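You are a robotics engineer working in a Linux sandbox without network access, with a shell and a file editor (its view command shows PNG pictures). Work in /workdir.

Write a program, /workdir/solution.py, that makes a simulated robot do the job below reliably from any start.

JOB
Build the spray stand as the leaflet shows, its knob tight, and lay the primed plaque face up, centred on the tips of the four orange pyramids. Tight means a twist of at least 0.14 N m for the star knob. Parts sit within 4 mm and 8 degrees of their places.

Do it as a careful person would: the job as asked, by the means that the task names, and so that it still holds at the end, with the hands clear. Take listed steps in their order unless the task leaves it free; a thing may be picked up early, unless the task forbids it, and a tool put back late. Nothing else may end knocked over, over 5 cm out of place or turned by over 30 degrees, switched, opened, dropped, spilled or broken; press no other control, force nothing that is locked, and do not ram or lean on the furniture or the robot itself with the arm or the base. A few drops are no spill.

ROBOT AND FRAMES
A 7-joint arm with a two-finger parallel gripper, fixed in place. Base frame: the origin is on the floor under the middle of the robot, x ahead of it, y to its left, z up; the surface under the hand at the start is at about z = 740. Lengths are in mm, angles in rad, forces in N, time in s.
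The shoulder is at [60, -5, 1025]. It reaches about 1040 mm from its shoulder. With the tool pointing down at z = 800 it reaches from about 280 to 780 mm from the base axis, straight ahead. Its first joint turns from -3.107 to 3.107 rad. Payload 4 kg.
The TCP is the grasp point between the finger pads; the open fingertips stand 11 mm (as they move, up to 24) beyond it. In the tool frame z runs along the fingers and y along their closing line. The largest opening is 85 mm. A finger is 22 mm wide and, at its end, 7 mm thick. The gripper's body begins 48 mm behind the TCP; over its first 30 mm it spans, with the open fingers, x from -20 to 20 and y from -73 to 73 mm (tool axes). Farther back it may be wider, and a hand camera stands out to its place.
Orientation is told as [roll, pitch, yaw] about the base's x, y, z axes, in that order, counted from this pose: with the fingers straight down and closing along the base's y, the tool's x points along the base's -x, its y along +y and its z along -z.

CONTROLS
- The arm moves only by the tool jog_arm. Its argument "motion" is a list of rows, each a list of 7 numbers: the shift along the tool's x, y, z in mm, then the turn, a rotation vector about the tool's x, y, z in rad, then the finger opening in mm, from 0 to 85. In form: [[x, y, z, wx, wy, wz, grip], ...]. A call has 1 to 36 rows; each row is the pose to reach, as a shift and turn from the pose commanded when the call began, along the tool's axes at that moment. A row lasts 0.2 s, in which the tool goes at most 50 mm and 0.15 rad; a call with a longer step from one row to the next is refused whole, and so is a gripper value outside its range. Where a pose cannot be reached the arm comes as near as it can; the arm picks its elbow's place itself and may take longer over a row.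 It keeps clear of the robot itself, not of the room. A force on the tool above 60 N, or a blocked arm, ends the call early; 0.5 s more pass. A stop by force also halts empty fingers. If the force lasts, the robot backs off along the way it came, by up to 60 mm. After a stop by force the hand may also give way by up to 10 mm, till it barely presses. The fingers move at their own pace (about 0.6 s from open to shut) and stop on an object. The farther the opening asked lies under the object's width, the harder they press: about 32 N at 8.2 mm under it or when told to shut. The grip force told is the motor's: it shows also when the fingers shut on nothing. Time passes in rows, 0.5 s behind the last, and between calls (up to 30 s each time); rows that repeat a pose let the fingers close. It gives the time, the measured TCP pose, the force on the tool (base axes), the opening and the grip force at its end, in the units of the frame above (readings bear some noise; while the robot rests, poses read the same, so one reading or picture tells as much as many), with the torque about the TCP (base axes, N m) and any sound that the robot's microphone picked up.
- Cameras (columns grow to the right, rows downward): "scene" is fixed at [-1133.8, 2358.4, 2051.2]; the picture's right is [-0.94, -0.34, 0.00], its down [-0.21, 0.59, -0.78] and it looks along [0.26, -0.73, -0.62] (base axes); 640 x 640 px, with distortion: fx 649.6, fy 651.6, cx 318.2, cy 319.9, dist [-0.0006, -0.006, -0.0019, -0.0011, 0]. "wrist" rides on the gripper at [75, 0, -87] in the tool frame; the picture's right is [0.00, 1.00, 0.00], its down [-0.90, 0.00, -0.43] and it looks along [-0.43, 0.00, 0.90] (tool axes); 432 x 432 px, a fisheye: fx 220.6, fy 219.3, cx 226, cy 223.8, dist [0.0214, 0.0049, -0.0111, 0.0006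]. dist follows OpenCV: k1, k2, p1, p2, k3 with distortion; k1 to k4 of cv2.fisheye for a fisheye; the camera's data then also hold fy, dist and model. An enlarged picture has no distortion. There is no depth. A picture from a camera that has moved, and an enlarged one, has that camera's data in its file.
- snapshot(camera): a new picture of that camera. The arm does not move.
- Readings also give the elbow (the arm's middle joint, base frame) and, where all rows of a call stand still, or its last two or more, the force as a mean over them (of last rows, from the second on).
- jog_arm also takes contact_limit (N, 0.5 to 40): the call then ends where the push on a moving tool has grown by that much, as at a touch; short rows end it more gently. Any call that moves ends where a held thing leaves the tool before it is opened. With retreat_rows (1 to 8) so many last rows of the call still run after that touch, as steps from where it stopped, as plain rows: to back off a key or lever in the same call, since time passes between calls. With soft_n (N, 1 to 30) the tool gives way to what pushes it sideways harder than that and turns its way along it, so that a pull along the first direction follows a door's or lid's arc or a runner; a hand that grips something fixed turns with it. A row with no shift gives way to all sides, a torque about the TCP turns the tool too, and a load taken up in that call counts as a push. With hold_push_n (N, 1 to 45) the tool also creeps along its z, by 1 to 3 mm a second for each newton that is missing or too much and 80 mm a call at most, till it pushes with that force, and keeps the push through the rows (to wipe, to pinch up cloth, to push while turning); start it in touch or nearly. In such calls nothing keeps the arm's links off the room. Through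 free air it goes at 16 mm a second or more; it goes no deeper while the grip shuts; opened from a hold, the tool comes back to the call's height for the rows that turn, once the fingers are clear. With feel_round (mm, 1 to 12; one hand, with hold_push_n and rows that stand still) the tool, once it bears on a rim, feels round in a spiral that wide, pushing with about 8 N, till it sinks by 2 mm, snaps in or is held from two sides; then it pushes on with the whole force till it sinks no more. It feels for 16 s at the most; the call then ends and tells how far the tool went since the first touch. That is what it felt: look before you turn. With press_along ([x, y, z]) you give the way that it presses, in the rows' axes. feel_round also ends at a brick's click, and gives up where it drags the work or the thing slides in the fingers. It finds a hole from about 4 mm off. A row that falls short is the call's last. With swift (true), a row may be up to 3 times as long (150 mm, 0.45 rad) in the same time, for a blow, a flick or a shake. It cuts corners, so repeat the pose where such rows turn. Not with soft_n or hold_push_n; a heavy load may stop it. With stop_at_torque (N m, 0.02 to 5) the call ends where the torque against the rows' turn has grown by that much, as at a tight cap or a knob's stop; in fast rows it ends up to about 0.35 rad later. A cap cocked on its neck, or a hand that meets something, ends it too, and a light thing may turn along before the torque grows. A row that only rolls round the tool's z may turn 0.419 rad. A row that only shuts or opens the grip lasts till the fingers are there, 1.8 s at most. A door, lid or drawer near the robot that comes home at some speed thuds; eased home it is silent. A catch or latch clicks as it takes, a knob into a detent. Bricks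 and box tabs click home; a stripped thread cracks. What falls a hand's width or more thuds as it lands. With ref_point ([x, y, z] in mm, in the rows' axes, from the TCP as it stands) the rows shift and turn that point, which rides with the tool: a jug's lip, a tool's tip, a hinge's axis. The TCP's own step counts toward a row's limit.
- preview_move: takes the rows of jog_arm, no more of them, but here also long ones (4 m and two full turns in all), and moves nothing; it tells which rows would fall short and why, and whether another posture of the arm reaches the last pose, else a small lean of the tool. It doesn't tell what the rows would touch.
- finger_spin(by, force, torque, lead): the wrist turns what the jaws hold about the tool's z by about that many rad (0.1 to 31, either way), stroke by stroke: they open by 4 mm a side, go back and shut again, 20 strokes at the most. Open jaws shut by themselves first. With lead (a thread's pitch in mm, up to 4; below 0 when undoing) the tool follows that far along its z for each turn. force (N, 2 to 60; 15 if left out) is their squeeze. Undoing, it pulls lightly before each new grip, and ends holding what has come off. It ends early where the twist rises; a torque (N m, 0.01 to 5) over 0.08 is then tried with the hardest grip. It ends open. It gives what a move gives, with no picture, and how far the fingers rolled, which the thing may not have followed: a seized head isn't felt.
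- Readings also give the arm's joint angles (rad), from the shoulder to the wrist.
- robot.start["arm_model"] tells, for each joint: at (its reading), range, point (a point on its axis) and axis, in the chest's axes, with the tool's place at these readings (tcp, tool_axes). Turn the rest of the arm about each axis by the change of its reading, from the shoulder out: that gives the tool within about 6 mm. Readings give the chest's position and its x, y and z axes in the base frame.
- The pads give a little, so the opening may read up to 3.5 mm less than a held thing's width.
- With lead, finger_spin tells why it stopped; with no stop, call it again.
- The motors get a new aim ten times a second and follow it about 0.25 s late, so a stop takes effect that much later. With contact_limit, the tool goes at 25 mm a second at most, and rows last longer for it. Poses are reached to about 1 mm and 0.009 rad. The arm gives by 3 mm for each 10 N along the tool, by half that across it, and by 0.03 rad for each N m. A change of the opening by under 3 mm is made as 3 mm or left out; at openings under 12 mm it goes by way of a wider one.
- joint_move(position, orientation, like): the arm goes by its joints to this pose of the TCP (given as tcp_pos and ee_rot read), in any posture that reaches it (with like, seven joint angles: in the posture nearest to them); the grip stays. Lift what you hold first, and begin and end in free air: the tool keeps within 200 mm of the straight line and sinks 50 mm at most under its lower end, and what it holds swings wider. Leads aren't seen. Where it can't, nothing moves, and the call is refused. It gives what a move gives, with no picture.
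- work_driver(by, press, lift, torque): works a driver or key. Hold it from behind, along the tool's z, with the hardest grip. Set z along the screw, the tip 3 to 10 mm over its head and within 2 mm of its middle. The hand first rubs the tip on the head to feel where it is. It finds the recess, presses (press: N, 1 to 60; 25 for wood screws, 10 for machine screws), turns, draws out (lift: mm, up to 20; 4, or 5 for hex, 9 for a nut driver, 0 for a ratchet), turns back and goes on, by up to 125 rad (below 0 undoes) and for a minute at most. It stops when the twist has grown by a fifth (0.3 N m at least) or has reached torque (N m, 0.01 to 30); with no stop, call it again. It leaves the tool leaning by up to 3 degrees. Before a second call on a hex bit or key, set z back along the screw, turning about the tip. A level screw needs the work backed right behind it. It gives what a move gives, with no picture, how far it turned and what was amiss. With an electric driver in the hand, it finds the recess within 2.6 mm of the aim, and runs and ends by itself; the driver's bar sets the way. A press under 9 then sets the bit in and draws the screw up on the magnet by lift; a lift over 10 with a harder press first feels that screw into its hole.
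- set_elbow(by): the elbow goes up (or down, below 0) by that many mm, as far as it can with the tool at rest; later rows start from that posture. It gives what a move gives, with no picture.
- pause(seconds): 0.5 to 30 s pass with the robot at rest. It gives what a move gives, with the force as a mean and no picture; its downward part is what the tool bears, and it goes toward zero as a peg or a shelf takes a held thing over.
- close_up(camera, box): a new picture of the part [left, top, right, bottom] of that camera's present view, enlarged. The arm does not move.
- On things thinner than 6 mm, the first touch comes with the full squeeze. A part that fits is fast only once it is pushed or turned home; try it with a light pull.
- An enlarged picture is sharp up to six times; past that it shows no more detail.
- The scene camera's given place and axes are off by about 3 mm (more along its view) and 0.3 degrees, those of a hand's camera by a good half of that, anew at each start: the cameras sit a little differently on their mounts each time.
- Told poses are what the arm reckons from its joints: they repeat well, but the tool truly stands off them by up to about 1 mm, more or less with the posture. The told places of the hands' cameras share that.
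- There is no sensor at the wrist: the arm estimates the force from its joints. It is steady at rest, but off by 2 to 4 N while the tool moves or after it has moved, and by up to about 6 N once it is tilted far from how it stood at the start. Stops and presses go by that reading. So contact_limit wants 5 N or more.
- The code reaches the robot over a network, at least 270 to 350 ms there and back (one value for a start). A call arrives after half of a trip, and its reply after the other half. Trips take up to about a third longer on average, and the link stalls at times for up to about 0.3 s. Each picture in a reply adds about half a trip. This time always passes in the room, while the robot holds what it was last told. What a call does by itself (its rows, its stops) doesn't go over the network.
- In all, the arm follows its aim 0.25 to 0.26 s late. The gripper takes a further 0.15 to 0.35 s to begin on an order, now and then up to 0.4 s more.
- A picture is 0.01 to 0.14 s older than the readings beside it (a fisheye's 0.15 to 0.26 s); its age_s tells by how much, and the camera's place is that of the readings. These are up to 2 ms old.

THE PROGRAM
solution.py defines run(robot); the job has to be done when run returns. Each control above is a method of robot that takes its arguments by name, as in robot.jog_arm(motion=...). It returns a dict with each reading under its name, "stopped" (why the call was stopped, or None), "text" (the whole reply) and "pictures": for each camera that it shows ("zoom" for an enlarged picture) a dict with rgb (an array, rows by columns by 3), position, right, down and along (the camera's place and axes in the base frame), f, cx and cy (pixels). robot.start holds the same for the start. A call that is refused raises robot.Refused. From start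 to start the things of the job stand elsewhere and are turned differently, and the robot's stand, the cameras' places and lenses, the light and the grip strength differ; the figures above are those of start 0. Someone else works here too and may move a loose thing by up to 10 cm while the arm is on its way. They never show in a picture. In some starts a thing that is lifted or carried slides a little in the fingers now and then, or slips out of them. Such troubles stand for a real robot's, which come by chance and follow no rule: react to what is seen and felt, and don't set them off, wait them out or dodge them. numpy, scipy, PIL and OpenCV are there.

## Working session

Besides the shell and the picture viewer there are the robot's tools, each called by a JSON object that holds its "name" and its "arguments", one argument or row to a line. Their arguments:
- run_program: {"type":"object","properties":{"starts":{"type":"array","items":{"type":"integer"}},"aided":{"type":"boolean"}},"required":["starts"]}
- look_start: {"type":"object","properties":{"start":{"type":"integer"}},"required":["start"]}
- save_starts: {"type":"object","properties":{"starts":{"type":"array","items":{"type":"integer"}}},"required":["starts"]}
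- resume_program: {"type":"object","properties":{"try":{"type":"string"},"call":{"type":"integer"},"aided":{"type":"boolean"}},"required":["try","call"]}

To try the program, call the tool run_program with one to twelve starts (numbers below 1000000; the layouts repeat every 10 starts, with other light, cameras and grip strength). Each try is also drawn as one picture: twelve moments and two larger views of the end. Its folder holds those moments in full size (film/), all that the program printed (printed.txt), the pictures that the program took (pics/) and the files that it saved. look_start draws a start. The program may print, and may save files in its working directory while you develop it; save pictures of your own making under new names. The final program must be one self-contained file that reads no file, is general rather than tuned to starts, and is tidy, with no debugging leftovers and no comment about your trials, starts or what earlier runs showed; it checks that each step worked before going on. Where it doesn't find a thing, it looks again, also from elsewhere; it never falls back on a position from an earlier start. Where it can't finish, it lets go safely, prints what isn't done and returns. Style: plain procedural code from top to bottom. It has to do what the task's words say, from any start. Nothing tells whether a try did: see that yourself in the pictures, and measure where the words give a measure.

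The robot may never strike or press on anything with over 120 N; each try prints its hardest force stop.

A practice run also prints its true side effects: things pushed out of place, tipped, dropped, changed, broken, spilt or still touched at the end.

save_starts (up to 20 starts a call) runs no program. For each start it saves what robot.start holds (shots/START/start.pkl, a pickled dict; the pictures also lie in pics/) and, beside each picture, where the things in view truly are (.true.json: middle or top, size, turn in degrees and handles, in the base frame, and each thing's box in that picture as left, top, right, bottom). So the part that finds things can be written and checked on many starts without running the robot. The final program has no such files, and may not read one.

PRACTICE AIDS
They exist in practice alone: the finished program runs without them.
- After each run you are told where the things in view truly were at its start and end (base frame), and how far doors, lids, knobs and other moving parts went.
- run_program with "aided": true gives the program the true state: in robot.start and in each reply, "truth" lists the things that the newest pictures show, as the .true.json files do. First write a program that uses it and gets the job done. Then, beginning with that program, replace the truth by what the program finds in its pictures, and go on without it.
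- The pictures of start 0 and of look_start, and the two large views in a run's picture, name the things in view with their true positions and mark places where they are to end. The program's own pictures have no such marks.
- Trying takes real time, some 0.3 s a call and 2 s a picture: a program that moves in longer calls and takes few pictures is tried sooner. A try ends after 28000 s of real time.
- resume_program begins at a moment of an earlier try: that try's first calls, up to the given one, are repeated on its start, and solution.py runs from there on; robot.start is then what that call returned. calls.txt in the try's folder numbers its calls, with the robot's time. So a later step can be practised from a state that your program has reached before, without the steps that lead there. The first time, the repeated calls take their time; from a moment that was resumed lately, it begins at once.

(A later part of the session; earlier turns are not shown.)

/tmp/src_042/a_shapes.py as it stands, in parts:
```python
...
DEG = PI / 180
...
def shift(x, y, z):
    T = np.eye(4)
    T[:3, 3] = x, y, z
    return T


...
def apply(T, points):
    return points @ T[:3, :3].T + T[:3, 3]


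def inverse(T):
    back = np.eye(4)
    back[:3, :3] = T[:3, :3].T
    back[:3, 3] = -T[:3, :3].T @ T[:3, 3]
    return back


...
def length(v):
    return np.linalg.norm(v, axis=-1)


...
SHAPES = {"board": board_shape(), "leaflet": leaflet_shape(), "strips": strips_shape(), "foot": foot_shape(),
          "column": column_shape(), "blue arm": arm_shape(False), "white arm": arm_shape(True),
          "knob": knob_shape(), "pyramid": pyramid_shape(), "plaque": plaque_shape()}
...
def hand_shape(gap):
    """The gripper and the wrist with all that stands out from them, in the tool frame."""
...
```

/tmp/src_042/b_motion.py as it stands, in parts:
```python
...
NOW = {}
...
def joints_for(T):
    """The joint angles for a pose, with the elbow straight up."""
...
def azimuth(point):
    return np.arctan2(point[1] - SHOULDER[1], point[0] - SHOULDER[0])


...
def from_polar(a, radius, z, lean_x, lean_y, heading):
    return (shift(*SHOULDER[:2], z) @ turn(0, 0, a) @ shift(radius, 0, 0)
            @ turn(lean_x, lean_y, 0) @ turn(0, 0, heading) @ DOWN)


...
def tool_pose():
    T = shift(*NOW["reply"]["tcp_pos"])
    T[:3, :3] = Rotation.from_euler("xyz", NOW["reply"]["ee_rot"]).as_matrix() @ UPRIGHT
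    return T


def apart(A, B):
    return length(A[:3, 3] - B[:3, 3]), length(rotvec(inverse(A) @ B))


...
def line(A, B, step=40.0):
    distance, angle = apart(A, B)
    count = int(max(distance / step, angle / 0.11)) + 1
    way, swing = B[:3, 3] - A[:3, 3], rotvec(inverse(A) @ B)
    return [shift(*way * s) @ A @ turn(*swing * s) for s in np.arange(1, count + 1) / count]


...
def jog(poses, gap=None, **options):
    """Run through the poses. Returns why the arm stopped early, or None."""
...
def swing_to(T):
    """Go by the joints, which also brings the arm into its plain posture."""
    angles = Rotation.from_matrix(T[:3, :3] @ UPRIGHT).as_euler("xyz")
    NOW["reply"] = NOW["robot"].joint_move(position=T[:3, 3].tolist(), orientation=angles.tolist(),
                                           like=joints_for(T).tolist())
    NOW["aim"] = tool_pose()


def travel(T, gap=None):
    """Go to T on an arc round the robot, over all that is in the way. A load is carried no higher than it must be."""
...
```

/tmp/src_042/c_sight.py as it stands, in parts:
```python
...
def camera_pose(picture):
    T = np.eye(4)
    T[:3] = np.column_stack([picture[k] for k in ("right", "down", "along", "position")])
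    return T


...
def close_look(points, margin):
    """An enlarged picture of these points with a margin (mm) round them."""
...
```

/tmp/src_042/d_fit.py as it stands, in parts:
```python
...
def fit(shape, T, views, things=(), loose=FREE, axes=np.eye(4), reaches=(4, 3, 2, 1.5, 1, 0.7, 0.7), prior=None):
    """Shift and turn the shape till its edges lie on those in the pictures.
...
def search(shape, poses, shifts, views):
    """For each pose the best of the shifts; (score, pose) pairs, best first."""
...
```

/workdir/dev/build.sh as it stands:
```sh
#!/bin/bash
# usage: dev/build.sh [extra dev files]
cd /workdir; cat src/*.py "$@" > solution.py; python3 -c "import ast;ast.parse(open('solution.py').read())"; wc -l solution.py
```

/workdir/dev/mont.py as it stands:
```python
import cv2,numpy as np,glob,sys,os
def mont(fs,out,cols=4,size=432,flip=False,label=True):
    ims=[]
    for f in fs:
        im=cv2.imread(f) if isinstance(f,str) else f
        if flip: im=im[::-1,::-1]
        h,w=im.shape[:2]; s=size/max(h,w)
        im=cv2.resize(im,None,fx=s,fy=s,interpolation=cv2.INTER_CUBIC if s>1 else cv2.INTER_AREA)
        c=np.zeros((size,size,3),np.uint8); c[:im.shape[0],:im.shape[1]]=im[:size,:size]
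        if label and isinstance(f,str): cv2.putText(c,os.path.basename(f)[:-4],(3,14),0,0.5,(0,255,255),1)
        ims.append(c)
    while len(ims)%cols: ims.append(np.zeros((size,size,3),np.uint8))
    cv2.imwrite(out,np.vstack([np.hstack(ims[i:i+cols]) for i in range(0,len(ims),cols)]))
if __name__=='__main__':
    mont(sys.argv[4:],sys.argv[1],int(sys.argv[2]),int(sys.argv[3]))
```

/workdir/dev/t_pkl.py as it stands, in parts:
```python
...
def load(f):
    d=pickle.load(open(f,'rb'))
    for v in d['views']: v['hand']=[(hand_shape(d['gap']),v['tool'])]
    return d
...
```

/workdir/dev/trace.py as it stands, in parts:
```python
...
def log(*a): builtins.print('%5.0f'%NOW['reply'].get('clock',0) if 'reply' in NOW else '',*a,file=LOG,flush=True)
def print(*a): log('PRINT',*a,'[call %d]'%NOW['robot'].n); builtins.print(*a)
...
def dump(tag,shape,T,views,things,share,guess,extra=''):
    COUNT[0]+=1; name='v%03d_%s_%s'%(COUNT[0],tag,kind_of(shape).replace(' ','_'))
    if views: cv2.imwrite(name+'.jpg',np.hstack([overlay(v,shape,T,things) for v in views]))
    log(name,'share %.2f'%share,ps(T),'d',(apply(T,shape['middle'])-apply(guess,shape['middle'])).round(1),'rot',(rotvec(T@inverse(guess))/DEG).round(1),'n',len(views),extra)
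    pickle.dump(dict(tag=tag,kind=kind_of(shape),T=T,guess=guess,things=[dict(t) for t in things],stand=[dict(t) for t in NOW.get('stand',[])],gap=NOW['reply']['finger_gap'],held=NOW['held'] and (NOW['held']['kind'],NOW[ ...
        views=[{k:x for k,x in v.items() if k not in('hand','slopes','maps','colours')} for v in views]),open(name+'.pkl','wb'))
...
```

{"name": "run_program", "arguments": {
  "starts": [1013,1084,1132,1148,1145,1153,1138,1053,1096,1095,1126,1041],
  "aided": true
}}

```text
start 1013: the program ran to its end; ended at 117 s after 63 calls; force stops 0; side effects: none; picture: runs/052_start1013/film.png
truly, at the start (base frame, mm): square column middle [490.0, -262.0, 780.0], turned -36.0 degrees; blue cross arm middle [627.0, 205.0, 765.0], turned 0.0 degrees; white cross arm middle [627.0, 320.0, 771.0], turned 0.0 degrees; orange pyramid middle [552.0, 108.0, 778.0], turned 120.0 degrees; orange pyramid middle [497.0, 16.0, 778.0], turned -2.0 degrees; orange pyramid middle [659.0, -198.0, 778.0], turned -103.0 degrees; orange pyramid middle [697.0, 83.0, 778.0], turned -39.0 degrees; primed plaque middle [672.0, -360.0, 784.0], turned -90.0 degrees; star knob middle [452.0, -334.0, 752.0], turned 70.0 degrees; stand foot middle [627.0, -50.0, 807.0], turned -90.0 degrees; spray kit board middle [627.0, -50.0, 757.0], turned -90.0 degrees
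truly, at the end (base frame, mm): square column middle [490.0, -262.0, 780.0], turned -36.0 degrees; blue cross arm middle [627.0, 205.0, 765.0], turned 0.0 degrees; white cross arm middle [627.0, 320.0, 771.0], turned 0.0 degrees; orange pyramid middle [552.0, 108.0, 778.0], turned 120.0 degrees; orange pyramid middle [497.0, 16.0, 778.0], turned -2.0 degrees; orange pyramid middle [659.0, -198.0, 778.0], turned -103.0 degrees; orange pyramid middle [697.0, 83.0, 778.0], turned -39.0 degrees; primed plaque middle [672.0, -360.0, 784.0], turned -90.0 degrees; star knob middle [452.0, -334.0, 752.0], turned 70.0 degrees; stand foot middle [627.0, -50.0, 807.0], turned -90.0 degrees; spray kit board middle [627.0, -50.0, 757.0], turned -90.0 degrees
Done: the stand is built, its knob is tight and the plaque lies on the pyramids.

start 1084: the program ran to its end; ended at 122 s after 65 calls; force stops 0; side effects: none; picture: runs/052_start1084/film.png
truly, at the start (base frame, mm): square column middle [505.0, -440.0, 780.0], turned -54.0 degrees; blue cross arm middle [627.0, 55.0, 765.0], turned 0.0 degrees; white cross arm middle [627.0, 170.0, 771.0], turned 0.0 degrees; orange pyramid middle [552.0, -42.0, 778.0], turned 120.0 degrees; orange pyramid middle [457.0, -223.0, 774.0], turned 66.0 degrees; orange pyramid middle [663.0, -330.0, 778.0], turned -108.0 degrees; orange pyramid middle [734.0, -54.0, 778.0], turned -121.0 degrees; primed plaque middle [672.0, -510.0, 784.0], turned -90.0 degrees; star knob middle [457.0, -521.0, 757.0], turned 109.0 degrees; stand foot middle [627.0, -200.0, 807.0], turned -90.0 degrees; spray kit board middle [627.0, -200.0, 757.0], turned -90.0 degrees
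truly, at the end (base frame, mm): square column middle [505.0, -440.0, 780.0], turned -54.0 degrees; blue cross arm middle [627.0, 55.0, 765.0], turned 0.0 degrees; white cross arm middle [627.0, 170.0, 771.0], turned 0.0 degrees; orange pyramid middle [552.0, -42.0, 778.0], turned 120.0 degrees; orange pyramid middle [457.0, -223.0, 774.0], turned 66.0 degrees; orange pyramid middle [663.0, -330.0, 778.0], turned -108.0 degrees; orange pyramid middle [734.0, -54.0, 778.0], turned -121.0 degrees; primed plaque middle [672.0, -510.0, 784.0], turned -90.0 degrees; star knob middle [457.0, -521.0, 757.0], turned 109.0 degrees; stand foot middle [627.0, -200.0, 807.0], turned -90.0 degrees; spray kit board middle [627.0, -200.0, 757.0], turned -90.0 degrees
Done: the stand is built, its knob is tight and the plaque lies on the pyramids.

start 1132: the program ran to its end; ended at 133 s after 71 calls; force stops 0; side effects: none; picture: runs/052_start1132/film.png
truly, at the start (base frame, mm): square column middle [472.0, -624.0, 757.0], turned 9.0 degrees; blue cross arm middle [627.0, 105.0, 765.0], turned 0.0 degrees; white cross arm middle [627.0, 220.0, 771.0], turned 0.0 degrees; orange pyramid middle [552.0, 8.0, 778.0], turned 120.0 degrees; orange pyramid middle [408.0, -301.0, 763.0], turned 175.0 degrees; orange pyramid middle [773.0, -233.0, 776.0], turned 127.0 degrees; orange pyramid middle [757.0, -42.0, 778.0], turned -161.0 degrees; primed plaque middle [672.0, -460.0, 784.0], turned -90.0 degrees; star knob middle [424.0, -417.0, 749.0], turned -27.0 degrees; stand foot middle [627.0, -150.0, 807.0], turned -90.0 degrees; spray kit board middle [627.0, -150.0, 757.0], turned -90.0 degrees
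truly, at the end (base frame, mm): square column middle [472.0, -624.0, 757.0], turned 9.0 degrees; blue cross arm middle [627.0, 105.0, 765.0], turned 0.0 degrees; white cross arm middle [627.0, 220.0, 771.0], turned 0.0 degrees; orange pyramid middle [552.0, 8.0, 778.0], turned 120.0 degrees; orange pyramid middle [408.0, -301.0, 763.0], turned 175.0 degrees; orange pyramid middle [773.0, -233.0, 776.0], turned 127.0 degrees; orange pyramid middle [757.0, -42.0, 778.0], turned -161.0 degrees; primed plaque middle [672.0, -460.0, 784.0], turned -90.0 degrees; star knob middle [424.0, -417.0, 749.0], turned -27.0 degrees; stand foot middle [627.0, -150.0, 807.0], turned -90.0 degrees; spray kit board middle [627.0, -150.0, 757.0], turned -90.0 degrees
Done: the stand is built, its knob is tight and the plaque lies on the pyramids.

start 1148: the program ran to its end; ended at 118 s after 63 calls; force stops 0; side effects: none; picture: runs/052_start1148/film.png
truly, at the start (base frame, mm): square column middle [28.0, -643.0, 765.0], turned -111.0 degrees; blue cross arm middle [553.0, -404.0, 765.0], turned -45.0 degrees; white cross arm middle [634.0, -323.0, 771.0], turned -45.0 degrees; orange pyramid middle [431.0, -420.0, 778.0], turned 75.0 degrees; orange pyramid middle [161.0, -596.0, 778.0], turned 89.0 degrees; orange pyramid middle [435.0, -695.0, 778.0], turned -136.0 degrees; orange pyramid middle [507.0, -497.0, 778.0], turned 147.0 degrees; primed plaque middle [185.0, -836.0, 784.0], turned -135.0 degrees; star knob middle [17.0, -724.0, 764.0], turned -159.0 degrees; stand foot middle [373.0, -585.0, 807.0], turned -135.0 degrees; spray kit board middle [373.0, -585.0, 757.0], turned -135.0 degrees
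truly, at the end (base frame, mm): square column middle [28.0, -643.0, 765.0], turned -111.0 degrees; blue cross arm middle [553.0, -404.0, 765.0], turned -45.0 degrees; white cross arm middle [634.0, -323.0, 771.0], turned -45.0 degrees; orange pyramid middle [431.0, -420.0, 778.0], turned 75.0 degrees; orange pyramid middle [161.0, -596.0, 778.0], turned 89.0 degrees; orange pyramid middle [435.0, -695.0, 778.0], turned -136.0 degrees; orange pyramid middle [507.0, -497.0, 778.0], turned 147.0 degrees; primed plaque middle [185.0, -836.0, 784.0], turned -135.0 degrees; star knob middle [17.0, -724.0, 764.0], turned -159.0 degrees; stand foot middle [373.0, -585.0, 807.0], turned -135.0 degrees; spray kit board middle [373.0, -585.0, 757.0], turned -135.0 degrees
Done: the stand is built, its knob is tight and the plaque lies on the pyramids.

start 1145: the program ran to its end; ended at 136 s after 70 calls; force stops 0; side effects: none; picture: runs/052_start1145/film.png
truly, at the start (base frame, mm): square column middle [424.0, -335.0, 757.0], turned 110.0 degrees; blue cross arm middle [627.0, 255.0, 765.0], turned 0.0 degrees; white cross arm middle [627.0, 370.0, 771.0], turned 0.0 degrees; orange pyramid middle [552.0, 158.0, 778.0], turned 120.0 degrees; orange pyramid middle [504.0, 25.0, 778.0], turned -104.0 degrees; orange pyramid middle [752.0, -157.0, 778.0], turned 21.0 degrees; orange pyramid middle [762.0, -27.0, 778.0], turned -91.0 degrees; primed plaque middle [672.0, -310.0, 784.0], turned -90.0 degrees; star knob middle [522.0, -435.0, 753.0], turned -10.0 degrees
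truly, at the end (base frame, mm): square column middle [424.0, -335.0, 757.0], turned 110.0 degrees; blue cross arm middle [627.0, 255.0, 765.0], turned 0.0 degrees; white cross arm middle [627.0, 370.0, 771.0], turned 0.0 degrees; orange pyramid middle [552.0, 158.0, 778.0], turned 120.0 degrees; orange pyramid middle [504.0, 25.0, 778.0], turned -104.0 degrees; orange pyramid middle [752.0, -157.0, 778.0], turned 21.0 degrees; orange pyramid middle [762.0, -27.0, 778.0], turned -91.0 degrees; primed plaque middle [672.0, -310.0, 784.0], turned -90.0 degrees; star knob middle [522.0, -435.0, 753.0], turned -10.0 degrees; stand foot middle [627.0, 0.0, 807.0], turned -90.0 degrees; spray kit board middle [627.0, 0.0, 757.0], turned -90.0 degrees
truly, parts that move: brown carton right bottom flap turns from 90 (shut) to 0 (open) degrees: -0 at the start, -0 to -0 on the way, -0 at the end; brown carton back bottom flap turns from 90 (shut) to 0 (open) degrees: 0 at the start, 0 to 0 on the way, 0 at the end; brown carton front bottom flap turns from 90 (shut) to 0 (open) degrees: 0 at the start, 0 to 0 on the way, 0 at the end; brown carton left bottom flap turns from 90 (shut) to 0 (open) degrees: 0 at the start, 0 to 0 on the way, 0 at the end
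Done: the stand is built, its knob is tight and the plaque lies on the pyramids.

start 1153: the program ran to its end; ended at 125 s after 68 calls; force stops 0; side effects: none; picture: runs/052_start1153/film.png
truly, at the start (base frame, mm): square column middle [490.0, -262.0, 780.0], turned -36.0 degrees; blue cross arm middle [627.0, 205.0, 765.0], turned 0.0 degrees; white cross arm middle [627.0, 320.0, 771.0], turned 0.0 degrees; orange pyramid middle [552.0, 108.0, 778.0], turned 120.0 degrees; orange pyramid middle [497.0, 16.0, 778.0], turned -2.0 degrees; orange pyramid middle [659.0, -198.0, 778.0], turned -103.0 degrees; orange pyramid middle [697.0, 83.0, 778.0], turned -39.0 degrees; primed plaque middle [672.0, -360.0, 784.0], turned -90.0 degrees; star knob middle [452.0, -334.0, 752.0], turned 70.0 degrees; stand foot middle [627.0, -50.0, 807.0], turned -90.0 degrees; spray kit board middle [627.0, -50.0, 757.0], turned -90.0 degrees
truly, at the end (base frame, mm): square column middle [490.0, -262.0, 780.0], turned -36.0 degrees; blue cross arm middle [627.0, 205.0, 765.0], turned 0.0 degrees; white cross arm middle [627.0, 320.0, 771.0], turned 0.0 degrees; orange pyramid middle [552.0, 108.0, 778.0], turned 120.0 degrees; orange pyramid middle [497.0, 16.0, 778.0], turned -2.0 degrees; orange pyramid middle [659.0, -198.0, 778.0], turned -103.0 degrees; orange pyramid middle [697.0, 83.0, 778.0], turned -39.0 degrees; primed plaque middle [672.0, -360.0, 784.0], turned -90.0 degrees; star knob middle [452.0, -334.0, 752.0], turned 70.0 degrees; stand foot middle [627.0, -50.0, 807.0], turned -90.0 degrees; spray kit board middle [627.0, -50.0, 757.0], turned -90.0 degrees
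Done: the stand is built, its knob is tight and the plaque lies on the pyramids.

start 1138: the program ran to its end; ended at 130 s after 66 calls; force stops 0; side effects: none; picture: runs/052_start1138/film.png
truly, at the start (base frame, mm): square column middle [28.0, -643.0, 765.0], turned -111.0 degrees; blue cross arm middle [553.0, -404.0, 765.0], turned -45.0 degrees; white cross arm middle [634.0, -323.0, 771.0], turned -45.0 degrees; orange pyramid middle [431.0, -420.0, 778.0], turned 75.0 degrees; orange pyramid middle [161.0, -596.0, 778.0], turned 89.0 degrees; orange pyramid middle [435.0, -695.0, 778.0], turned -136.0 degrees; orange pyramid middle [507.0, -497.0, 778.0], turned 147.0 degrees; primed plaque middle [185.0, -836.0, 784.0], turned -135.0 degrees; star knob middle [17.0, -724.0, 764.0], turned -159.0 degrees
truly, at the end (base frame, mm): square column middle [28.0, -643.0, 765.0], turned -111.0 degrees; blue cross arm middle [553.0, -404.0, 765.0], turned -45.0 degrees; white cross arm middle [634.0, -323.0, 771.0], turned -45.0 degrees; orange pyramid middle [431.0, -420.0, 778.0], turned 75.0 degrees; orange pyramid middle [161.0, -596.0, 778.0], turned 89.0 degrees; orange pyramid middle [435.0, -695.0, 778.0], turned -136.0 degrees; orange pyramid middle [507.0, -497.0, 778.0], turned 147.0 degrees; primed plaque middle [185.0, -836.0, 784.0], turned -135.0 degrees; star knob middle [17.0, -724.0, 764.0], turned -159.0 degrees; stand foot middle [373.0, -585.0, 807.0], turned -135.0 degrees; spray kit board middle [373.0, -585.0, 757.0], turned -135.0 degrees
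Done: the stand is built, its knob is tight and the plaque lies on the pyramids.

start 1053: the program ran to its end; ended at 116 s after 68 calls; force stops 0; side effects: none; picture: runs/052_start1053/film.png
truly, at the start (base frame, mm): square column middle [490.0, -262.0, 780.0], turned -36.0 degrees; blue cross arm middle [627.0, 205.0, 765.0], turned 0.0 degrees; white cross arm middle [627.0, 320.0, 771.0], turned 0.0 degrees; orange pyramid middle [552.0, 108.0, 778.0], turned 120.0 degrees; orange pyramid middle [497.0, 16.0, 778.0], turned -2.0 degrees; orange pyramid middle [659.0, -198.0, 778.0], turned -103.0 degrees; orange pyramid middle [697.0, 83.0, 778.0], turned -39.0 degrees; primed plaque middle [672.0, -360.0, 784.0], turned -90.0 degrees; star knob middle [452.0, -334.0, 752.0], turned 70.0 degrees; stand foot middle [627.0, -50.0, 807.0], turned -90.0 degrees; spray kit board middle [627.0, -50.0, 757.0], turned -90.0 degrees
truly, at the end (base frame, mm): square column middle [490.0, -262.0, 780.0], turned -36.0 degrees; blue cross arm middle [627.0, 205.0, 765.0], turned 0.0 degrees; white cross arm middle [627.0, 320.0, 771.0], turned 0.0 degrees; orange pyramid middle [552.0, 108.0, 778.0], turned 120.0 degrees; orange pyramid middle [497.0, 16.0, 778.0], turned -2.0 degrees; orange pyramid middle [659.0, -198.0, 778.0], turned -103.0 degrees; orange pyramid middle [697.0, 83.0, 778.0], turned -39.0 degrees; primed plaque middle [672.0, -360.0, 784.0], turned -90.0 degrees; star knob middle [452.0, -334.0, 752.0], turned 70.0 degrees; stand foot middle [627.0, -50.0, 807.0], turned -90.0 degrees; spray kit board middle [627.0, -50.0, 757.0], turned -90.0 degrees
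truly, parts that move: brown carton right bottom flap turns from 90 (shut) to 0 (open) degrees: -0 at the start, -0 to -0 on the way, -0 at the end; brown carton back bottom flap turns from 90 (shut) to 0 (open) degrees: 0 at the start, 0 to 0 on the way, 0 at the end; brown carton front bottom flap turns from 90 (shut) to 0 (open) degrees: 0 at the start, 0 to 0 on the way, 0 at the end; brown carton left bottom flap turns from 90 (shut) to 0 (open) degrees: 0 at the start, 0 to 0 on the way, 0 at the end
Done: the stand is built, its knob is tight and the plaque lies on the pyramids.

start 1096: the program ran to its end; ended at 131 s after 68 calls; force stops 0; side effects: none; picture: runs/052_start1096/film.png
truly, at the start (base frame, mm): square column middle [438.0, -304.0, 765.0], turned -166.0 degrees; blue cross arm middle [627.0, 205.0, 765.0], turned 0.0 degrees; white cross arm middle [627.0, 320.0, 771.0], turned 0.0 degrees; orange pyramid middle [552.0, 108.0, 778.0], turned 120.0 degrees; orange pyramid middle [410.0, -105.0, 763.0], turned 141.0 degrees; orange pyramid middle [771.0, -84.0, 778.0], turned -81.0 degrees; orange pyramid middle [689.0, 70.0, 778.0], turned -75.0 degrees; primed plaque middle [672.0, -360.0, 784.0], turned -90.0 degrees; star knob middle [453.0, -436.0, 753.0], turned 88.0 degrees; stand foot middle [627.0, -50.0, 807.0], turned -90.0 degrees; spray kit board middle [627.0, -50.0, 757.0], turned -90.0 degrees; spray stand leaflet middle [922.0, -50.0, 873.0], turned -90.0 degrees
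truly, at the end (base frame, mm): square column middle [438.0, -304.0, 765.0], turned -166.0 degrees; blue cross arm middle [627.0, 205.0, 765.0], turned 0.0 degrees; white cross arm middle [627.0, 320.0, 771.0], turned 0.0 degrees; orange pyramid middle [552.0, 108.0, 778.0], turned 120.0 degrees; orange pyramid middle [410.0, -105.0, 763.0], turned 141.0 degrees; orange pyramid middle [771.0, -84.0, 778.0], turned -81.0 degrees; orange pyramid middle [689.0, 70.0, 778.0], turned -75.0 degrees; primed plaque middle [672.0, -360.0, 784.0], turned -90.0 degrees; star knob middle [453.0, -436.0, 753.0], turned 88.0 degrees; stand foot middle [627.0, -50.0, 807.0], turned -90.0 degrees; spray kit board middle [627.0, -50.0, 757.0], turned -90.0 degrees
truly, parts that move: brown carton right bottom flap turns from 90 (shut) to 0 (open) degrees: -0 at the start, -0 to -0 on the way, -0 at the end; brown carton back bottom flap turns from 90 (shut) to 0 (open) degrees: 0 at the start, 0 to 0 on the way, 0 at the end; brown carton front bottom flap turns from 90 (shut) to 0 (open) degrees: 0 at the start, 0 to 0 on the way, 0 at the end; brown carton left bottom flap turns from 90 (shut) to 0 (open) degrees: 0 at the start, 0 to 0 on the way, 0 at the end
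Done: the stand is built, its knob is tight and the plaque lies on the pyramids.

start 1095: the program ran to its end; ended at 126 s after 67 calls; force stops 0; side effects: none; picture: runs/052_start1095/film.png
truly, at the start (base frame, mm): square column middle [424.0, -335.0, 757.0], turned 110.0 degrees; blue cross arm middle [627.0, 255.0, 765.0], turned 0.0 degrees; white cross arm middle [627.0, 370.0, 771.0], turned 0.0 degrees; orange pyramid middle [552.0, 158.0, 778.0], turned 120.0 degrees; orange pyramid middle [504.0, 25.0, 778.0], turned -104.0 degrees; orange pyramid middle [752.0, -157.0, 778.0], turned 21.0 degrees; orange pyramid middle [762.0, -27.0, 778.0], turned -91.0 degrees; primed plaque middle [672.0, -310.0, 784.0], turned -90.0 degrees; star knob middle [522.0, -435.0, 753.0], turned -10.0 degrees; stand foot middle [627.0, 0.0, 807.0], turned -90.0 degrees; spray kit board middle [627.0, 0.0, 757.0], turned -90.0 degrees; packing board middle [507.0, -215.0, 607.0], turned -90.0 degrees; spray stand leaflet middle [918.0, -24.0, 873.0], turned -91.0 degrees
truly, at the end (base frame, mm): square column middle [424.0, -335.0, 757.0], turned 110.0 degrees; blue cross arm middle [627.0, 255.0, 765.0], turned 0.0 degrees; white cross arm middle [627.0, 370.0, 771.0], turned 0.0 degrees; orange pyramid middle [552.0, 158.0, 778.0], turned 120.0 degrees; orange pyramid middle [504.0, 25.0, 778.0], turned -104.0 degrees; orange pyramid middle [752.0, -157.0, 778.0], turned 21.0 degrees; orange pyramid middle [762.0, -27.0, 778.0], turned -91.0 degrees; primed plaque middle [672.0, -310.0, 784.0], turned -90.0 degrees; star knob middle [522.0, -435.0, 753.0], turned -10.0 degrees; stand foot middle [627.0, 0.0, 807.0], turned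 -90.0 degrees; spray kit board middle [627.0, 0.0, 757.0], turned -90.0 degrees
truly, parts that move: brown carton right bottom flap turns from 90 (shut) to 0 (open) degrees: -0 at the start, -0 to -0 on the way, -0 at the end; brown carton back bottom flap turns from 90 (shut) to 0 (open) degrees: 0 at the start, 0 to 0 on the way, 0 at the end; brown carton front bottom flap turns from 90 (shut) to 0 (open) degrees: 0 at the start, 0 to 0 on the way, 0 at the end; brown carton left bottom flap turns from 90 (shut) to 0 (open) degrees: 0 at the start, 0 to 0 on the way, 0 at the end
Done: the stand is built, its knob is tight and the plaque lies on the pyramids.

start 1126: the program ran to its end; ended at 132 s after 68 calls; force stops 0; side effects: none; picture: runs/052_start1126/film.png
truly, at the start (base frame, mm): square column middle [438.0, -304.0, 765.0], turned -166.0 degrees; blue cross arm middle [627.0, 205.0, 765.0], turned 0.0 degrees; white cross arm middle [627.0, 320.0, 771.0], turned 0.0 degrees; orange pyramid middle [552.0, 108.0, 778.0], turned 120.0 degrees; orange pyramid middle [410.0, -105.0, 763.0], turned 141.0 degrees; orange pyramid middle [771.0, -84.0, 778.0], turned -81.0 degrees; orange pyramid middle [689.0, 70.0, 778.0], turned -75.0 degrees; primed plaque middle [672.0, -360.0, 784.0], turned -90.0 degrees; star knob middle [453.0, -436.0, 753.0], turned 88.0 degrees; stand foot middle [627.0, -50.0, 807.0], turned -90.0 degrees; spray kit board middle [627.0, -50.0, 757.0], turned -90.0 degrees
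truly, at the end (base frame, mm): square column middle [438.0, -304.0, 765.0], turned -166.0 degrees; blue cross arm middle [627.0, 205.0, 765.0], turned 0.0 degrees; white cross arm middle [627.0, 320.0, 771.0], turned 0.0 degrees; orange pyramid middle [552.0, 108.0, 778.0], turned 120.0 degrees; orange pyramid middle [410.0, -105.0, 763.0], turned 141.0 degrees; orange pyramid middle [771.0, -84.0, 778.0], turned -81.0 degrees; orange pyramid middle [689.0, 70.0, 778.0], turned -75.0 degrees; primed plaque middle [672.0, -360.0, 784.0], turned -90.0 degrees; star knob middle [453.0, -436.0, 753.0], turned 88.0 degrees; stand foot middle [627.0, -50.0, 807.0], turned -90.0 degrees; spray kit board middle [627.0, -50.0, 757.0], turned -90.0 degrees
Done: the stand is built, its knob is tight and the plaque lies on the pyramids.

start 1041: the program ran to its end; ended at 120 s after 64 calls; force stops 0; side effects: none; picture: runs/052_start1041/film.png
truly, at the start (base frame, mm): square column middle [416.0, -354.0, 765.0], turned -171.0 degrees; blue cross arm middle [627.0, 205.0, 765.0], turned 0.0 degrees; white cross arm middle [627.0, 320.0, 771.0], turned 0.0 degrees; orange pyramid middle [552.0, 108.0, 778.0], turned 120.0 degrees; orange pyramid middle [512.0, -47.0, 778.0], turned -174.0 degrees; orange pyramid middle [709.0, -222.0, 778.0], turned 15.0 degrees; orange pyramid middle [747.0, -63.0, 778.0], turned -157.0 degrees; primed plaque middle [672.0, -360.0, 784.0], turned -90.0 degrees; star knob middle [436.0, -277.0, 749.0], turned 95.0 degrees; stand foot middle [627.0, -50.0, 807.0], turned -90.0 degrees; spray kit board middle [627.0, -50.0, 757.0], turned -90.0 degrees
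truly, at the end (base frame, mm): square column middle [416.0, -354.0, 765.0], turned -171.0 degrees; blue cross arm middle [627.0, 205.0, 765.0], turned 0.0 degrees; white cross arm middle [627.0, 320.0, 771.0], turned 0.0 degrees; orange pyramid middle [552.0, 108.0, 778.0], turned 120.0 degrees; orange pyramid middle [512.0, -47.0, 778.0], turned -174.0 degrees; orange pyramid middle [709.0, -222.0, 778.0], turned 15.0 degrees; orange pyramid middle [747.0, -63.0, 778.0], turned -157.0 degrees; primed plaque middle [672.0, -360.0, 784.0], turned -90.0 degrees; star knob middle [436.0, -277.0, 749.0], turned 95.0 degrees; stand foot middle [627.0, -50.0, 807.0], turned -90.0 degrees; spray kit board middle [627.0, -50.0, 757.0], turned -90.0 degrees
Done: the stand is built, its knob is tight and the plaque lies on the pyramids.
```

```bash
cd /workdir; python3 dev/t_survey.py "s>999"; python3 - <<'E'
import glob,re,collections
for pat in ('runs/052_*','runs/04[23]_*'):
    S=collections.defaultdict(list)
    for d in glob.glob(pat):
        if d.endswith('74'): continue
        for l in open(d+'/log.txt'):
            m=re.search(r'v\d+_(locate|near|hold)_(\w+) share ([\d.]+)',l)
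            if m: S[m[1],m[2]].append((float(m[3]),d.split('start')[1]))
    print(pat)
    for k in sorted(S): v=sorted(S[k]); print(' ',*k,len(v),'med',v[len(v)//2][0],' '.join('%s:%.2f'%(s,q) for q,s in v[:5]))
E
```

```text
12 starts
board     med 0.38/0.25 1148:0.31/0.22 1126:0.36/0.26 1138:0.33/0.23 1095:0.40/0.27 1145:0.38/0.25 1096:0.40/0.27
foot      med 0.86/0.00 1132:0.87/0.23 1153:0.90/0.25 1013:0.87/0.17 1084:0.89/0.17 1126:0.91/0.19 1145:0.84/0.00
plaque    med 0.86/0.24 1138:0.85/0.32 1148:0.85/0.28 1053:0.87/0.29 1084:0.88/0.28 1041:0.85/0.24 1153:0.86/0.25
blue arm  med 0.81/0.28 1145:0.77/0.27 1095:0.78/0.28 1053:0.79/0.28 1132:0.79/0.28 1153:0.80/0.28 1084:0.81/0.29
white arm med 0.85/0.31 1053:0.77/0.29 1126:0.82/0.31 1084:0.82/0.30 1041:0.84/0.31 1096:0.84/0.31 1145:0.84/0.30
column    med 0.48/0.09 1145:0.44/0.17 1084:0.35/0.04 1053:0.46/0.12 1096:0.53/0.15 1138:0.51/0.13 1126:0.55/0.16
knob      med 0.67/0.19 1084:0.55/0.20 1053:0.66/0.29 1132:0.58/0.20 1145:0.68/0.21 1126:0.69/0.21 1013:0.67/0.19
pyramid   med 0.69/0.00 1132:0.61/0.08 1013:0.58/0.02 1138:0.60/0.01 1126:0.61/0.00 1096:0.66/0.02 1084:0.68/0.00
runs/052_*
  locate blue_arm 12 med 0.93 1132:0.72 1145:0.89 1041:0.90 1084:0.90 1095:0.91
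  locate column 15 med 0.87 1145:0.68 1145:0.69 1095:0.80 1095:0.83 1132:0.83
  locate foot 12 med 0.78 1013:0.74 1084:0.76 1095:0.77 1138:0.77 1153:0.77
  locate knob 12 med 0.83 1084:0.76 1126:0.78 1145:0.80 1053:0.82 1095:0.83
  locate plaque 12 med 0.9 1096:0.87 1138:0.88 1145:0.88 1153:0.88 1013:0.89
  locate pyramid 51 med 0.88 1138:0.63 1138:0.65 1145:0.77 1148:0.79 1153:0.79
  locate white_arm 12 med 0.89 1148:0.79 1153:0.79 1013:0.81 1138:0.84 1132:0.85
runs/04[23]_*
  hold blue_arm 21 med 0.93 76:0.91 78:0.91 60:0.92 62:0.92 64:0.92
  hold column 25 med 0.87 72:0.80 62:0.81 81:0.81 61:0.85 76:0.85
  hold knob 29 med 0.81 76:0.74 78:0.74 78:0.78 76:0.79 62:0.80
  hold plaque 21 med 0.87 79:0.80 78:0.82 64:0.83 71:0.83 68:0.84
  hold pyramid 116 med 0.77 73:0.63 61:0.64 76:0.64 78:0.64 73:0.65
  hold white_arm 22 med 0.9 81:0.85 61:0.86 64:0.86 62:0.87 66:0.87
  locate blue_arm 68 med 0.83 63:0.65 79:0.71 60:0.73 75:0.73 65:0.74
  locate column 56 med 0.87 71:0.37 75:0.74 79:0.74 65:0.75 75:0.75
  locate foot 21 med 0.77 67:0.70 62:0.74 66:0.75 68:0.75 77:0.75
  locate knob 54 med 0.84 60:0.24 79:0.71 69:0.76 73:0.78 78:0.78
  locate plaque 44 med 0.88 79:0.80 64:0.83 66:0.83 67:0.83 68:0.83
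  locate pyramid 222 med 0.87 70:0.22 68:0.25 68:0.26 68:0.27 69:0.27
  locate white_arm 67 med 0.88 78:0.77 65:0.81 79:0.81 60:0.82 81:0.82
  near blue_arm 24 med 0.91 75:0.88 76:0.89 78:0.89 60:0.90 60:0.90
  near column 25 med 0.88 67:0.69 62:0.76 75:0.76 75:0.81 77:0.83
  near knob 29 med 0.8 67:0.75 75:0.75 76:0.75 75:0.76 60:0.77
  near plaque 21 med 0.85 65:0.81 64:0.82 68:0.82 76:0.82 62:0.83
  near pyramid 120 med 0.86 70:0.02 68:0.77 69:0.78 73:0.80 61:0.81
  near stand 171 med 0.83 66:0.60 71:0.63 60:0.64 81:0.64 73:0.66
  near white_arm 22 med 0.89 63:0.77 80:0.80 75:0.81 73:0.83 77:0.83
```

```bash
cd /workdir; grep "column" runs/052_start1145/log.txt | cut -c1-150; grep "locate_pyr" runs/052_start1138/log.txt | cut -c1-150; grep "locate_blue" runs/052_start1132/log.txt | cut -c1-150; python3 - <<'E'
import cv2,glob,re,numpy as np
rows=[]
for d,k,q in (('1145','column',0.7),('1138','pyramid',0.64),('1132','blue_arm',0.75)):
    for l in open('runs/052_start%s/log.txt'%d):
        m=re.search(r'(v\d+_locate_%s) share ([\d.]+)'%k,l)
        if m and float(m[2])<q:
            im=cv2.imread('runs/052_start%s/%s.jpg'%(d,m[1])); rows.append(im[:,:2*im.shape[0]]); break
h=300; cv2.imwrite('/tmp/m.png',np.vstack([cv2.resize(r,(2*380,380)) for r in rows]))
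E
```

```text
   37 spot column [('0.44', '[436.0 -328.0 772.0 | yaw 0.0 tilt 0.0]')]
   57 v002_locate_column share 0.68 [422.5 -336.1 756.3 | yaw 19.9 tilt 90.0] d [-13.5  -8.1 -15.8] rot [ 15.7 -89.   15.7] n 2 2s
   64 v003_locate_column share 0.69 [422.2 -336.1 755.9 | yaw 20.4 tilt 89.4] d [-0.4  0.  -0.3] rot [-0.6  0.5  0.1] n 2 2s
  135 END column [422.2 -336.1 755.9 | yaw 20.4 tilt 89.4]
   69 v004_locate_pyramid share 0.90 [162.8 -601.3 755.0 | yaw -31.3 tilt 0.2] d [ 2.9 -1.3  1.8] rot [ -0.    0.2 -31.3] n 2 1s
   84 v006_locate_pyramid share 0.63 [435.9 -690.8 753.9 | yaw -15.9 tilt 0.0] d [ 3.9 -2.8  0.7] rot [ -0.   -0.  -15.9] n 2 4s
   95 v007_locate_pyramid share 0.65 [432.0 -426.5 755.3 | yaw -45.2 tilt 0.0] d [-0.   1.5  2.1] rot [ -0.   -0.  -45.2] n 2 4s
  105 v008_locate_pyramid share 0.88 [512.5 -498.7 755.6 | yaw 26.3 tilt 0.0] d [4.5 5.3 2.4] rot [-0.  -0.  26.3] n 2 1s
  116 v011_locate_blue_arm share 0.72 [627.0 104.5 755.1 | yaw -0.0 tilt 0.0] d [-1.   0.5  0. ] rot [ 0. -0. -0.] n 4 3s
```

View /tmp/m.png

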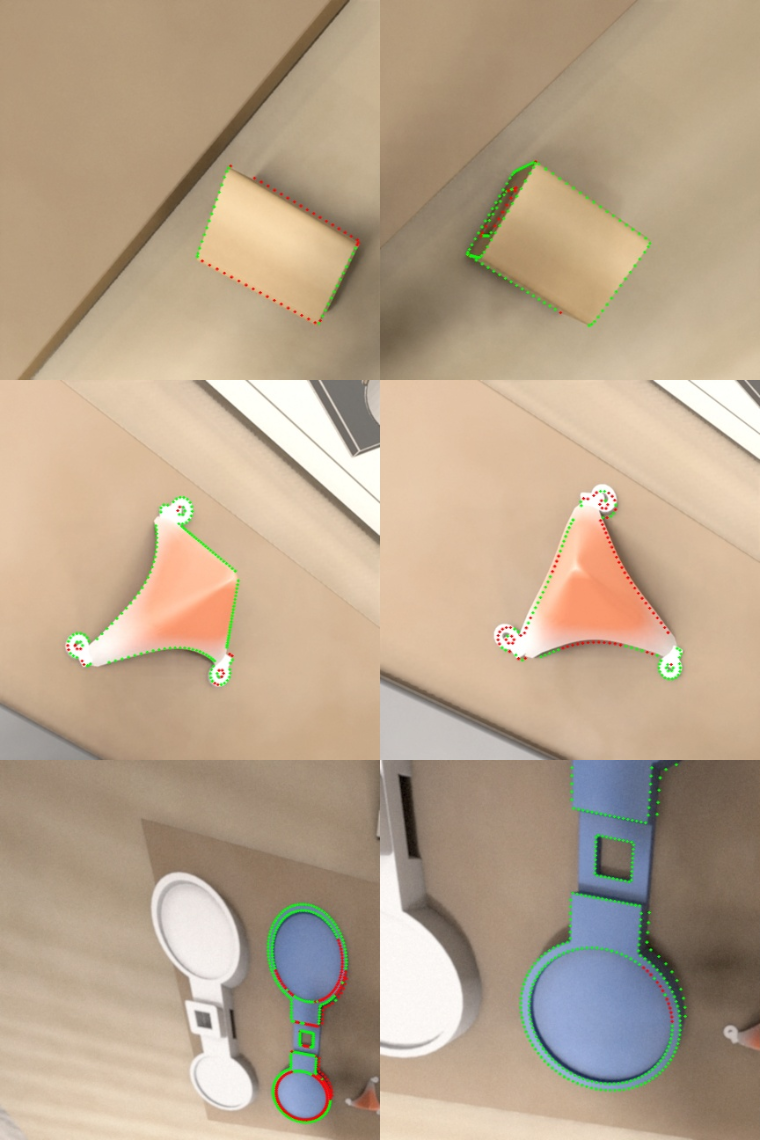

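```bash
cd /workdir; sed -n 38,52p runs/052_start1138/calls.txt | cut -c1-200; python3 - <<'E'
exec(open('/workdir/dev/lib.py').read())
for f in sorted(glob.glob('runs/052_start1138/v00[4678]*.pkl'))+glob.glob('runs/052_start1132/v011*.pkl'):
    d=pickle.load(open(f,'rb')); sh=SHAPES[d['kind']]; print(f[-40:])
    for v in d['views']:
        v['hand']=[(hand_shape(d['gap']),v['tool'])]
        T,q,_=fit(sh,d['T'],[v],[],loose=np.array([5,5,0.01,1e-4,1e-4,1e-4]),reaches=(3,2,1.5,1,.7))
        print('  ',v['tool'][:3,3].round(1),joints_for(v['tool']),'age',v.get('age_s'),'q %.2f'%q,(T-d['T'])[:3,3])
E
```

```text
38 73.8 s close_up
39 76.5 s jog_arm
40 76.8 s close_up
41 81.4 s jog_arm
42 81.8 s close_up
43 84.4 s jog_arm
44 84.8 s close_up
45 92.0 s jog_arm
46 92.3 s close_up
47 94.8 s jog_arm
48 95.2 s close_up
49 101.8 s jog_arm
50 102.1 s close_up
51 104.6 s jog_arm
52 104.9 s close_up
ns/052_start1138/v004_locate_pyramid.pkl
   [ 195.3 -518.5  865.2] [-1.32  0.7   0.    1.45 -0.    0.99 -0.09] age 0.176 q 0.88 [-0.02  0.07  0.  ]
   [  96.1 -534.8  864.9] [-1.5   0.7   0.    1.45 -0.    0.99  0.1 ] age 0.183 q 0.86 [ 0.01 -0.08 -0.  ]
ns/052_start1138/v006_locate_pyramid.pkl
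   [ 363.1 -602.   839.9] [-1.11  0.88  0.    1.21 -0.02  0.81  0.83] age 0.175 q 0.77 [-0.14  0.19  0.  ]
   [ 333.6 -697.   861. ] [-1.21  1.05  0.    0.75 -0.04  1.09  0.93] age 0.175 q 0.58 [ 0.71 -0.49  0.  ]
ns/052_start1138/v007_locate_pyramid.pkl
   [ 353.5 -475.1  865.3] [-1.02  0.75  0.    1.35  0.    1.04  0.94] age 0.154 q 0.86 [1.47 0.12 0.  ]
   [ 360.  -375.2  864.4] [-0.9   0.6   0.    1.66  0.    0.88  0.82] age 0.182 q 0.85 [-0.05 -0.02 -0.  ]
ns/052_start1138/v008_locate_pyramid.pkl
   [ 435.2 -451.5  864.7] [-0.88  0.81  0.    1.22 -0.    1.1   0.81] age 0.185 q 0.87 [-0.07 -0.04 -0.  ]
   [ 429.2 -551.7  865.2] [-0.98  1.01  0.    0.79 -0.    1.33  0.92] age 0.166 q 0.84 [ 0.09  0.07 -0.  ]
s/052_start1132/v011_locate_blue_arm.pkl
   [567.7  23.2 926.2] [0.05 0.57 0.   1.47 0.   1.1  0.13] age 0.22 q 0.55 [-0.08  0.03  0.  ]
   [567.7  23.2 926.2] [0.05 0.57 0.   1.47 0.   1.1  0.13] age 0.23 q 0.88 [ 0.19 -0.02 -0.  ]
   [543.5 156.7 926.3] [ 0.31  0.57  0.    1.47  0.    1.1  -0.14] age 0.217 q 0.64 [-0.04  0.11  0.  ]
   [543.5 156.7 926.3] [ 0.31  0.57  0.    1.47  0.    1.1  -0.14] age 0.204 q 0.92 [-0.07 -0.02  0.  ]
```

```bash
cd /workdir; cat > /tmp/x_time.py <<'E'


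def run(robot):
    import pickle
    NOW.update(robot=robot, reply=robot.start, gap=85, table=740.0, held=None, things=[], stand=[], fixtures=[])
    print(robot.start["tcp_pos"], robot.start["ee_rot"], robot.start.get("joint_angles", robot.start.get("joint angles")))
    r = robot.snapshot(camera="wrist"); print(r["tcp_pos"], r["ee_rot"])
    NOW["lens"] = r["pictures"]["wrist"]; NOW["reply"] = r
    NOW["mount"] = inverse(tool_pose()) @ camera_pose(NOW["lens"])
    NOW["reply"] = robot.pause(seconds=2); print(NOW["reply"]["tcp_pos"], NOW["reply"]["ee_rot"])
    pts = apply(shift(432, -428, 753), SHAPES["pyramid"]["skin"][::7])
    v = close_look(pts, 24); v.pop("hand"); pickle.dump(v, open("late.pkl", "wb"))
E
dev/build.sh /tmp/x_time.py
```

```text
1796 solution.py
```

{"name": "resume_program", "arguments": {
  "try": "052_start1138",
  "call": 45,
  "aided": true
}}

```text
start 1138: the program crashed; ended at 93 s after 1 calls; force stops 0; side effects: none; picture: runs/053_start1138/film.png
truly, at the start (base frame, mm): square column middle [28.0, -643.0, 765.0], turned -111.0 degrees; blue cross arm middle [553.0, -404.0, 765.0], turned -45.0 degrees; white cross arm middle [634.0, -323.0, 771.0], turned -45.0 degrees; orange pyramid middle [431.0, -420.0, 778.0], turned 75.0 degrees; orange pyramid middle [161.0, -596.0, 778.0], turned 89.0 degrees; orange pyramid middle [435.0, -695.0, 778.0], turned -136.0 degrees; orange pyramid middle [507.0, -497.0, 778.0], turned 147.0 degrees; primed plaque middle [185.0, -836.0, 784.0], turned -135.0 degrees; star knob middle [17.0, -724.0, 764.0], turned -159.0 degrees
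truly, at the end (base frame, mm): square column middle [28.0, -643.0, 765.0], turned -111.0 degrees; blue cross arm middle [553.0, -404.0, 765.0], turned -45.0 degrees; white cross arm middle [634.0, -323.0, 771.0], turned -45.0 degrees; orange pyramid middle [431.0, -420.0, 778.0], turned 75.0 degrees; orange pyramid middle [161.0, -596.0, 778.0], turned 89.0 degrees; orange pyramid middle [435.0, -695.0, 778.0], turned -136.0 degrees; orange pyramid middle [507.0, -497.0, 778.0], turned 147.0 degrees; primed plaque middle [185.0, -836.0, 784.0], turned -135.0 degrees; star knob middle [17.0, -724.0, 764.0], turned -159.0 degrees; stand foot middle [373.0, -585.0, 807.0], turned -135.0 degrees; spray kit board middle [373.0, -585.0, 757.0], turned -135.0 degrees; packing board middle [136.0, -652.0, 607.0], turned -135.0 degrees; spray stand leaflet middle [539.0, -826.0, 873.0], turned -136.0 degrees
[353.7, -475.0, 865.1] [0.002, -0.002, 3.072] [-1.293, 0.817, -0.525, 1.335, 0.426, 1.1, 0.644]
Traceback (most recent call last):
  File "solution.py", line 1791, in run
    r = robot.snapshot(camera="wrist"); print(r["tcp_pos"], r["ee_rot"])
                                              ~^^^^^^^^^^^
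KeyError: 'tcp_pos'
```

```bash
cd /workdir; cat > /tmp/x_time.py <<'E'


def do_what_is_left():
    np.set_printoptions(precision=2, suppress=True, linewidth=200)
    swing_to(from_polar(azimuth(NOW["aim"][:3, 3]), 480, NOW["table"] + 320, 0, 0, 0))
    NOW["board"] = shift(500, -300, 755)
    for k, p in enumerate([(-0.5, 600, 900, 0, 0, 0), (-0.7, 600, 900, 0, 0, 0.2), (-1.2, 730, 870, 0, -0.25, -0.8), (-1.1, 670, 870, 0, -0.25, -0.9), (-0.3, 450, 900, 0, 0, 1.5), (-0.1, 560, 900, 0.4, 0, 0), (-0.1, 560, 925, 0.4, 0, 0)]):
        T = from_polar(*p); travel(T); P = [(NOW["reply"]["clock"], tool_pose())]
        for _ in range(5):
            NOW["reply"] = NOW["robot"].pause(seconds=0.5); P.append((NOW["reply"]["clock"], tool_pose()))
        cam = lambda U: (U @ NOW["mount"])[:3, 3]
        print(k, "end err %.2f mm %.2f deg |" % (apart(P[-1][1], T)[0], apart(P[-1][1], T)[1] / DEG), " ".join("%.1fs %.2f/%.2f/%.2fdeg" % (t - P[0][0], apart(U, P[-1][1])[0], length(cam(U) - cam(P[-1][1])), apart(U, P[-1][1])[1] / DEG) for t, U in P[:-1]))
        jog(line(T, from_polar(*np.array(p) + [0.15, 0, 0, 0, 0, -0.15])) + [from_polar(*np.array(p) + [0.15, 0, 0, 0, 0, -0.15])] * 3); P = [(NOW["reply"]["clock"], tool_pose())]
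        for _ in range(3):
            NOW["reply"] = NOW["robot"].pause(seconds=0.5); P.append((NOW["reply"]["clock"], tool_pose()))
        print("   with 3 still rows", " ".join("%.1fs %.2f/%.2f/%.2fdeg" % (t - P[0][0], apart(U, P[-1][1])[0], length(cam(U) - cam(P[-1][1])), apart(U, P[-1][1])[1] / DEG) for t, U in P[:-1]))
E
dev/build.sh /tmp/x_time.py
```

```text
1800 solution.py
```

{"name": "run_program", "arguments": {
  "starts": [1138],
  "aided": true
}}

```text
start 1138: the program ran to its end; ended at 138 s after 77 calls; force stops 0; side effects: none; picture: runs/054_start1138/film.png
truly, at the start (base frame, mm): square column middle [28.0, -643.0, 765.0], turned -111.0 degrees; blue cross arm middle [553.0, -404.0, 765.0], turned -45.0 degrees; white cross arm middle [634.0, -323.0, 771.0], turned -45.0 degrees; orange pyramid middle [431.0, -420.0, 778.0], turned 75.0 degrees; orange pyramid middle [161.0, -596.0, 778.0], turned 89.0 degrees; orange pyramid middle [435.0, -695.0, 778.0], turned -136.0 degrees; orange pyramid middle [507.0, -497.0, 778.0], turned 147.0 degrees; primed plaque middle [185.0, -836.0, 784.0], turned -135.0 degrees; star knob middle [17.0, -724.0, 764.0], turned -159.0 degrees
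truly, at the end (base frame, mm): square column middle [28.0, -643.0, 765.0], turned -111.0 degrees; blue cross arm middle [553.0, -404.0, 765.0], turned -45.0 degrees; white cross arm middle [634.0, -323.0, 771.0], turned -45.0 degrees; orange pyramid middle [431.0, -420.0, 778.0], turned 75.0 degrees; orange pyramid middle [161.0, -596.0, 778.0], turned 89.0 degrees; orange pyramid middle [435.0, -695.0, 778.0], turned -136.0 degrees; orange pyramid middle [507.0, -497.0, 778.0], turned 147.0 degrees; primed plaque middle [185.0, -836.0, 784.0], turned -135.0 degrees; star knob middle [17.0, -724.0, 764.0], turned -159.0 degrees
0 end err 3.90 mm 0.16 deg | 0.0s 0.14/0.26/0.11deg 1.4s 0.00/0.18/0.11deg 2.7s 0.10/0.10/0.00deg 4.1s 0.10/0.10/0.00deg 5.4s 0.00/0.18/0.11deg
   with 3 still rows 0.0s 0.00/0.18/0.11deg 1.4s 0.10/0.10/0.00deg 2.7s 0.00/0.00/0.00deg
1 end err 3.92 mm 0.29 deg | 0.0s 0.32/0.32/0.00deg 1.3s 0.00/0.00/0.00deg 2.6s 0.00/0.00/0.00deg 4.1s 0.00/0.00/0.00deg 5.4s 0.00/0.00/0.00deg
   with 3 still rows 0.0s 0.10/0.10/0.00deg 1.4s 0.10/0.10/0.00deg 2.7s 0.00/0.00/0.00deg
2 end err 2.29 mm 0.43 deg | 0.0s 0.37/0.48/0.11deg 1.4s 0.10/0.27/0.11deg 2.7s 0.00/0.00/0.00deg 4.1s 0.10/0.10/0.00deg 5.5s 0.10/0.10/0.00deg
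   with 3 still rows 0.0s 0.10/0.21/0.11deg 1.3s 0.00/0.13/0.11deg 2.7s 0.00/0.13/0.11deg
3 end err 2.96 mm 0.41 deg | 0.0s 0.14/0.14/0.00deg 1.4s 0.10/0.10/0.00deg 2.7s 0.00/0.00/0.00deg 4.1s 0.00/0.00/0.00deg 5.5s 0.00/0.00/0.00deg
   with 3 still rows 0.0s 0.10/0.10/0.00deg 1.3s 0.00/0.00/0.00deg 2.7s 0.00/0.00/0.00deg
4 end err 4.30 mm 0.52 deg | 0.0s 0.00/0.15/0.11deg 1.3s 0.00/0.00/0.00deg 2.8s 0.00/0.00/0.00deg 4.2s 0.00/0.00/0.00deg 5.6s 0.10/0.10/0.00deg
   with 3 still rows 0.0s 0.00/0.00/0.00deg 1.3s 0.00/0.00/0.00deg 2.7s 0.00/0.00/0.00deg
5 end err 4.83 mm 0.52 deg | 0.0s 0.10/0.10/0.00deg 1.4s 0.00/0.00/0.00deg 2.7s 0.00/0.00/0.00deg 4.1s 0.00/0.00/0.00deg 5.4s 0.00/0.00/0.00deg
   with 3 still rows 0.0s 0.00/0.00/0.00deg 1.4s 0.00/0.00/0.00deg 2.7s 0.00/0.00/0.00deg
6 end err 4.77 mm 0.32 deg | 0.0s 0.14/0.26/0.11deg 1.4s 0.00/0.00/0.00deg 2.8s 0.00/0.00/0.00deg 4.1s 0.10/0.10/0.00deg 5.4s 0.00/0.00/0.00deg
   with 3 still rows 0.0s 0.10/0.10/0.11deg 1.4s 0.00/0.00/0.00deg 2.7s 0.00/0.00/0.00deg
Done: the stand is built, its knob is tight and the plaque lies on the pyramids.
```

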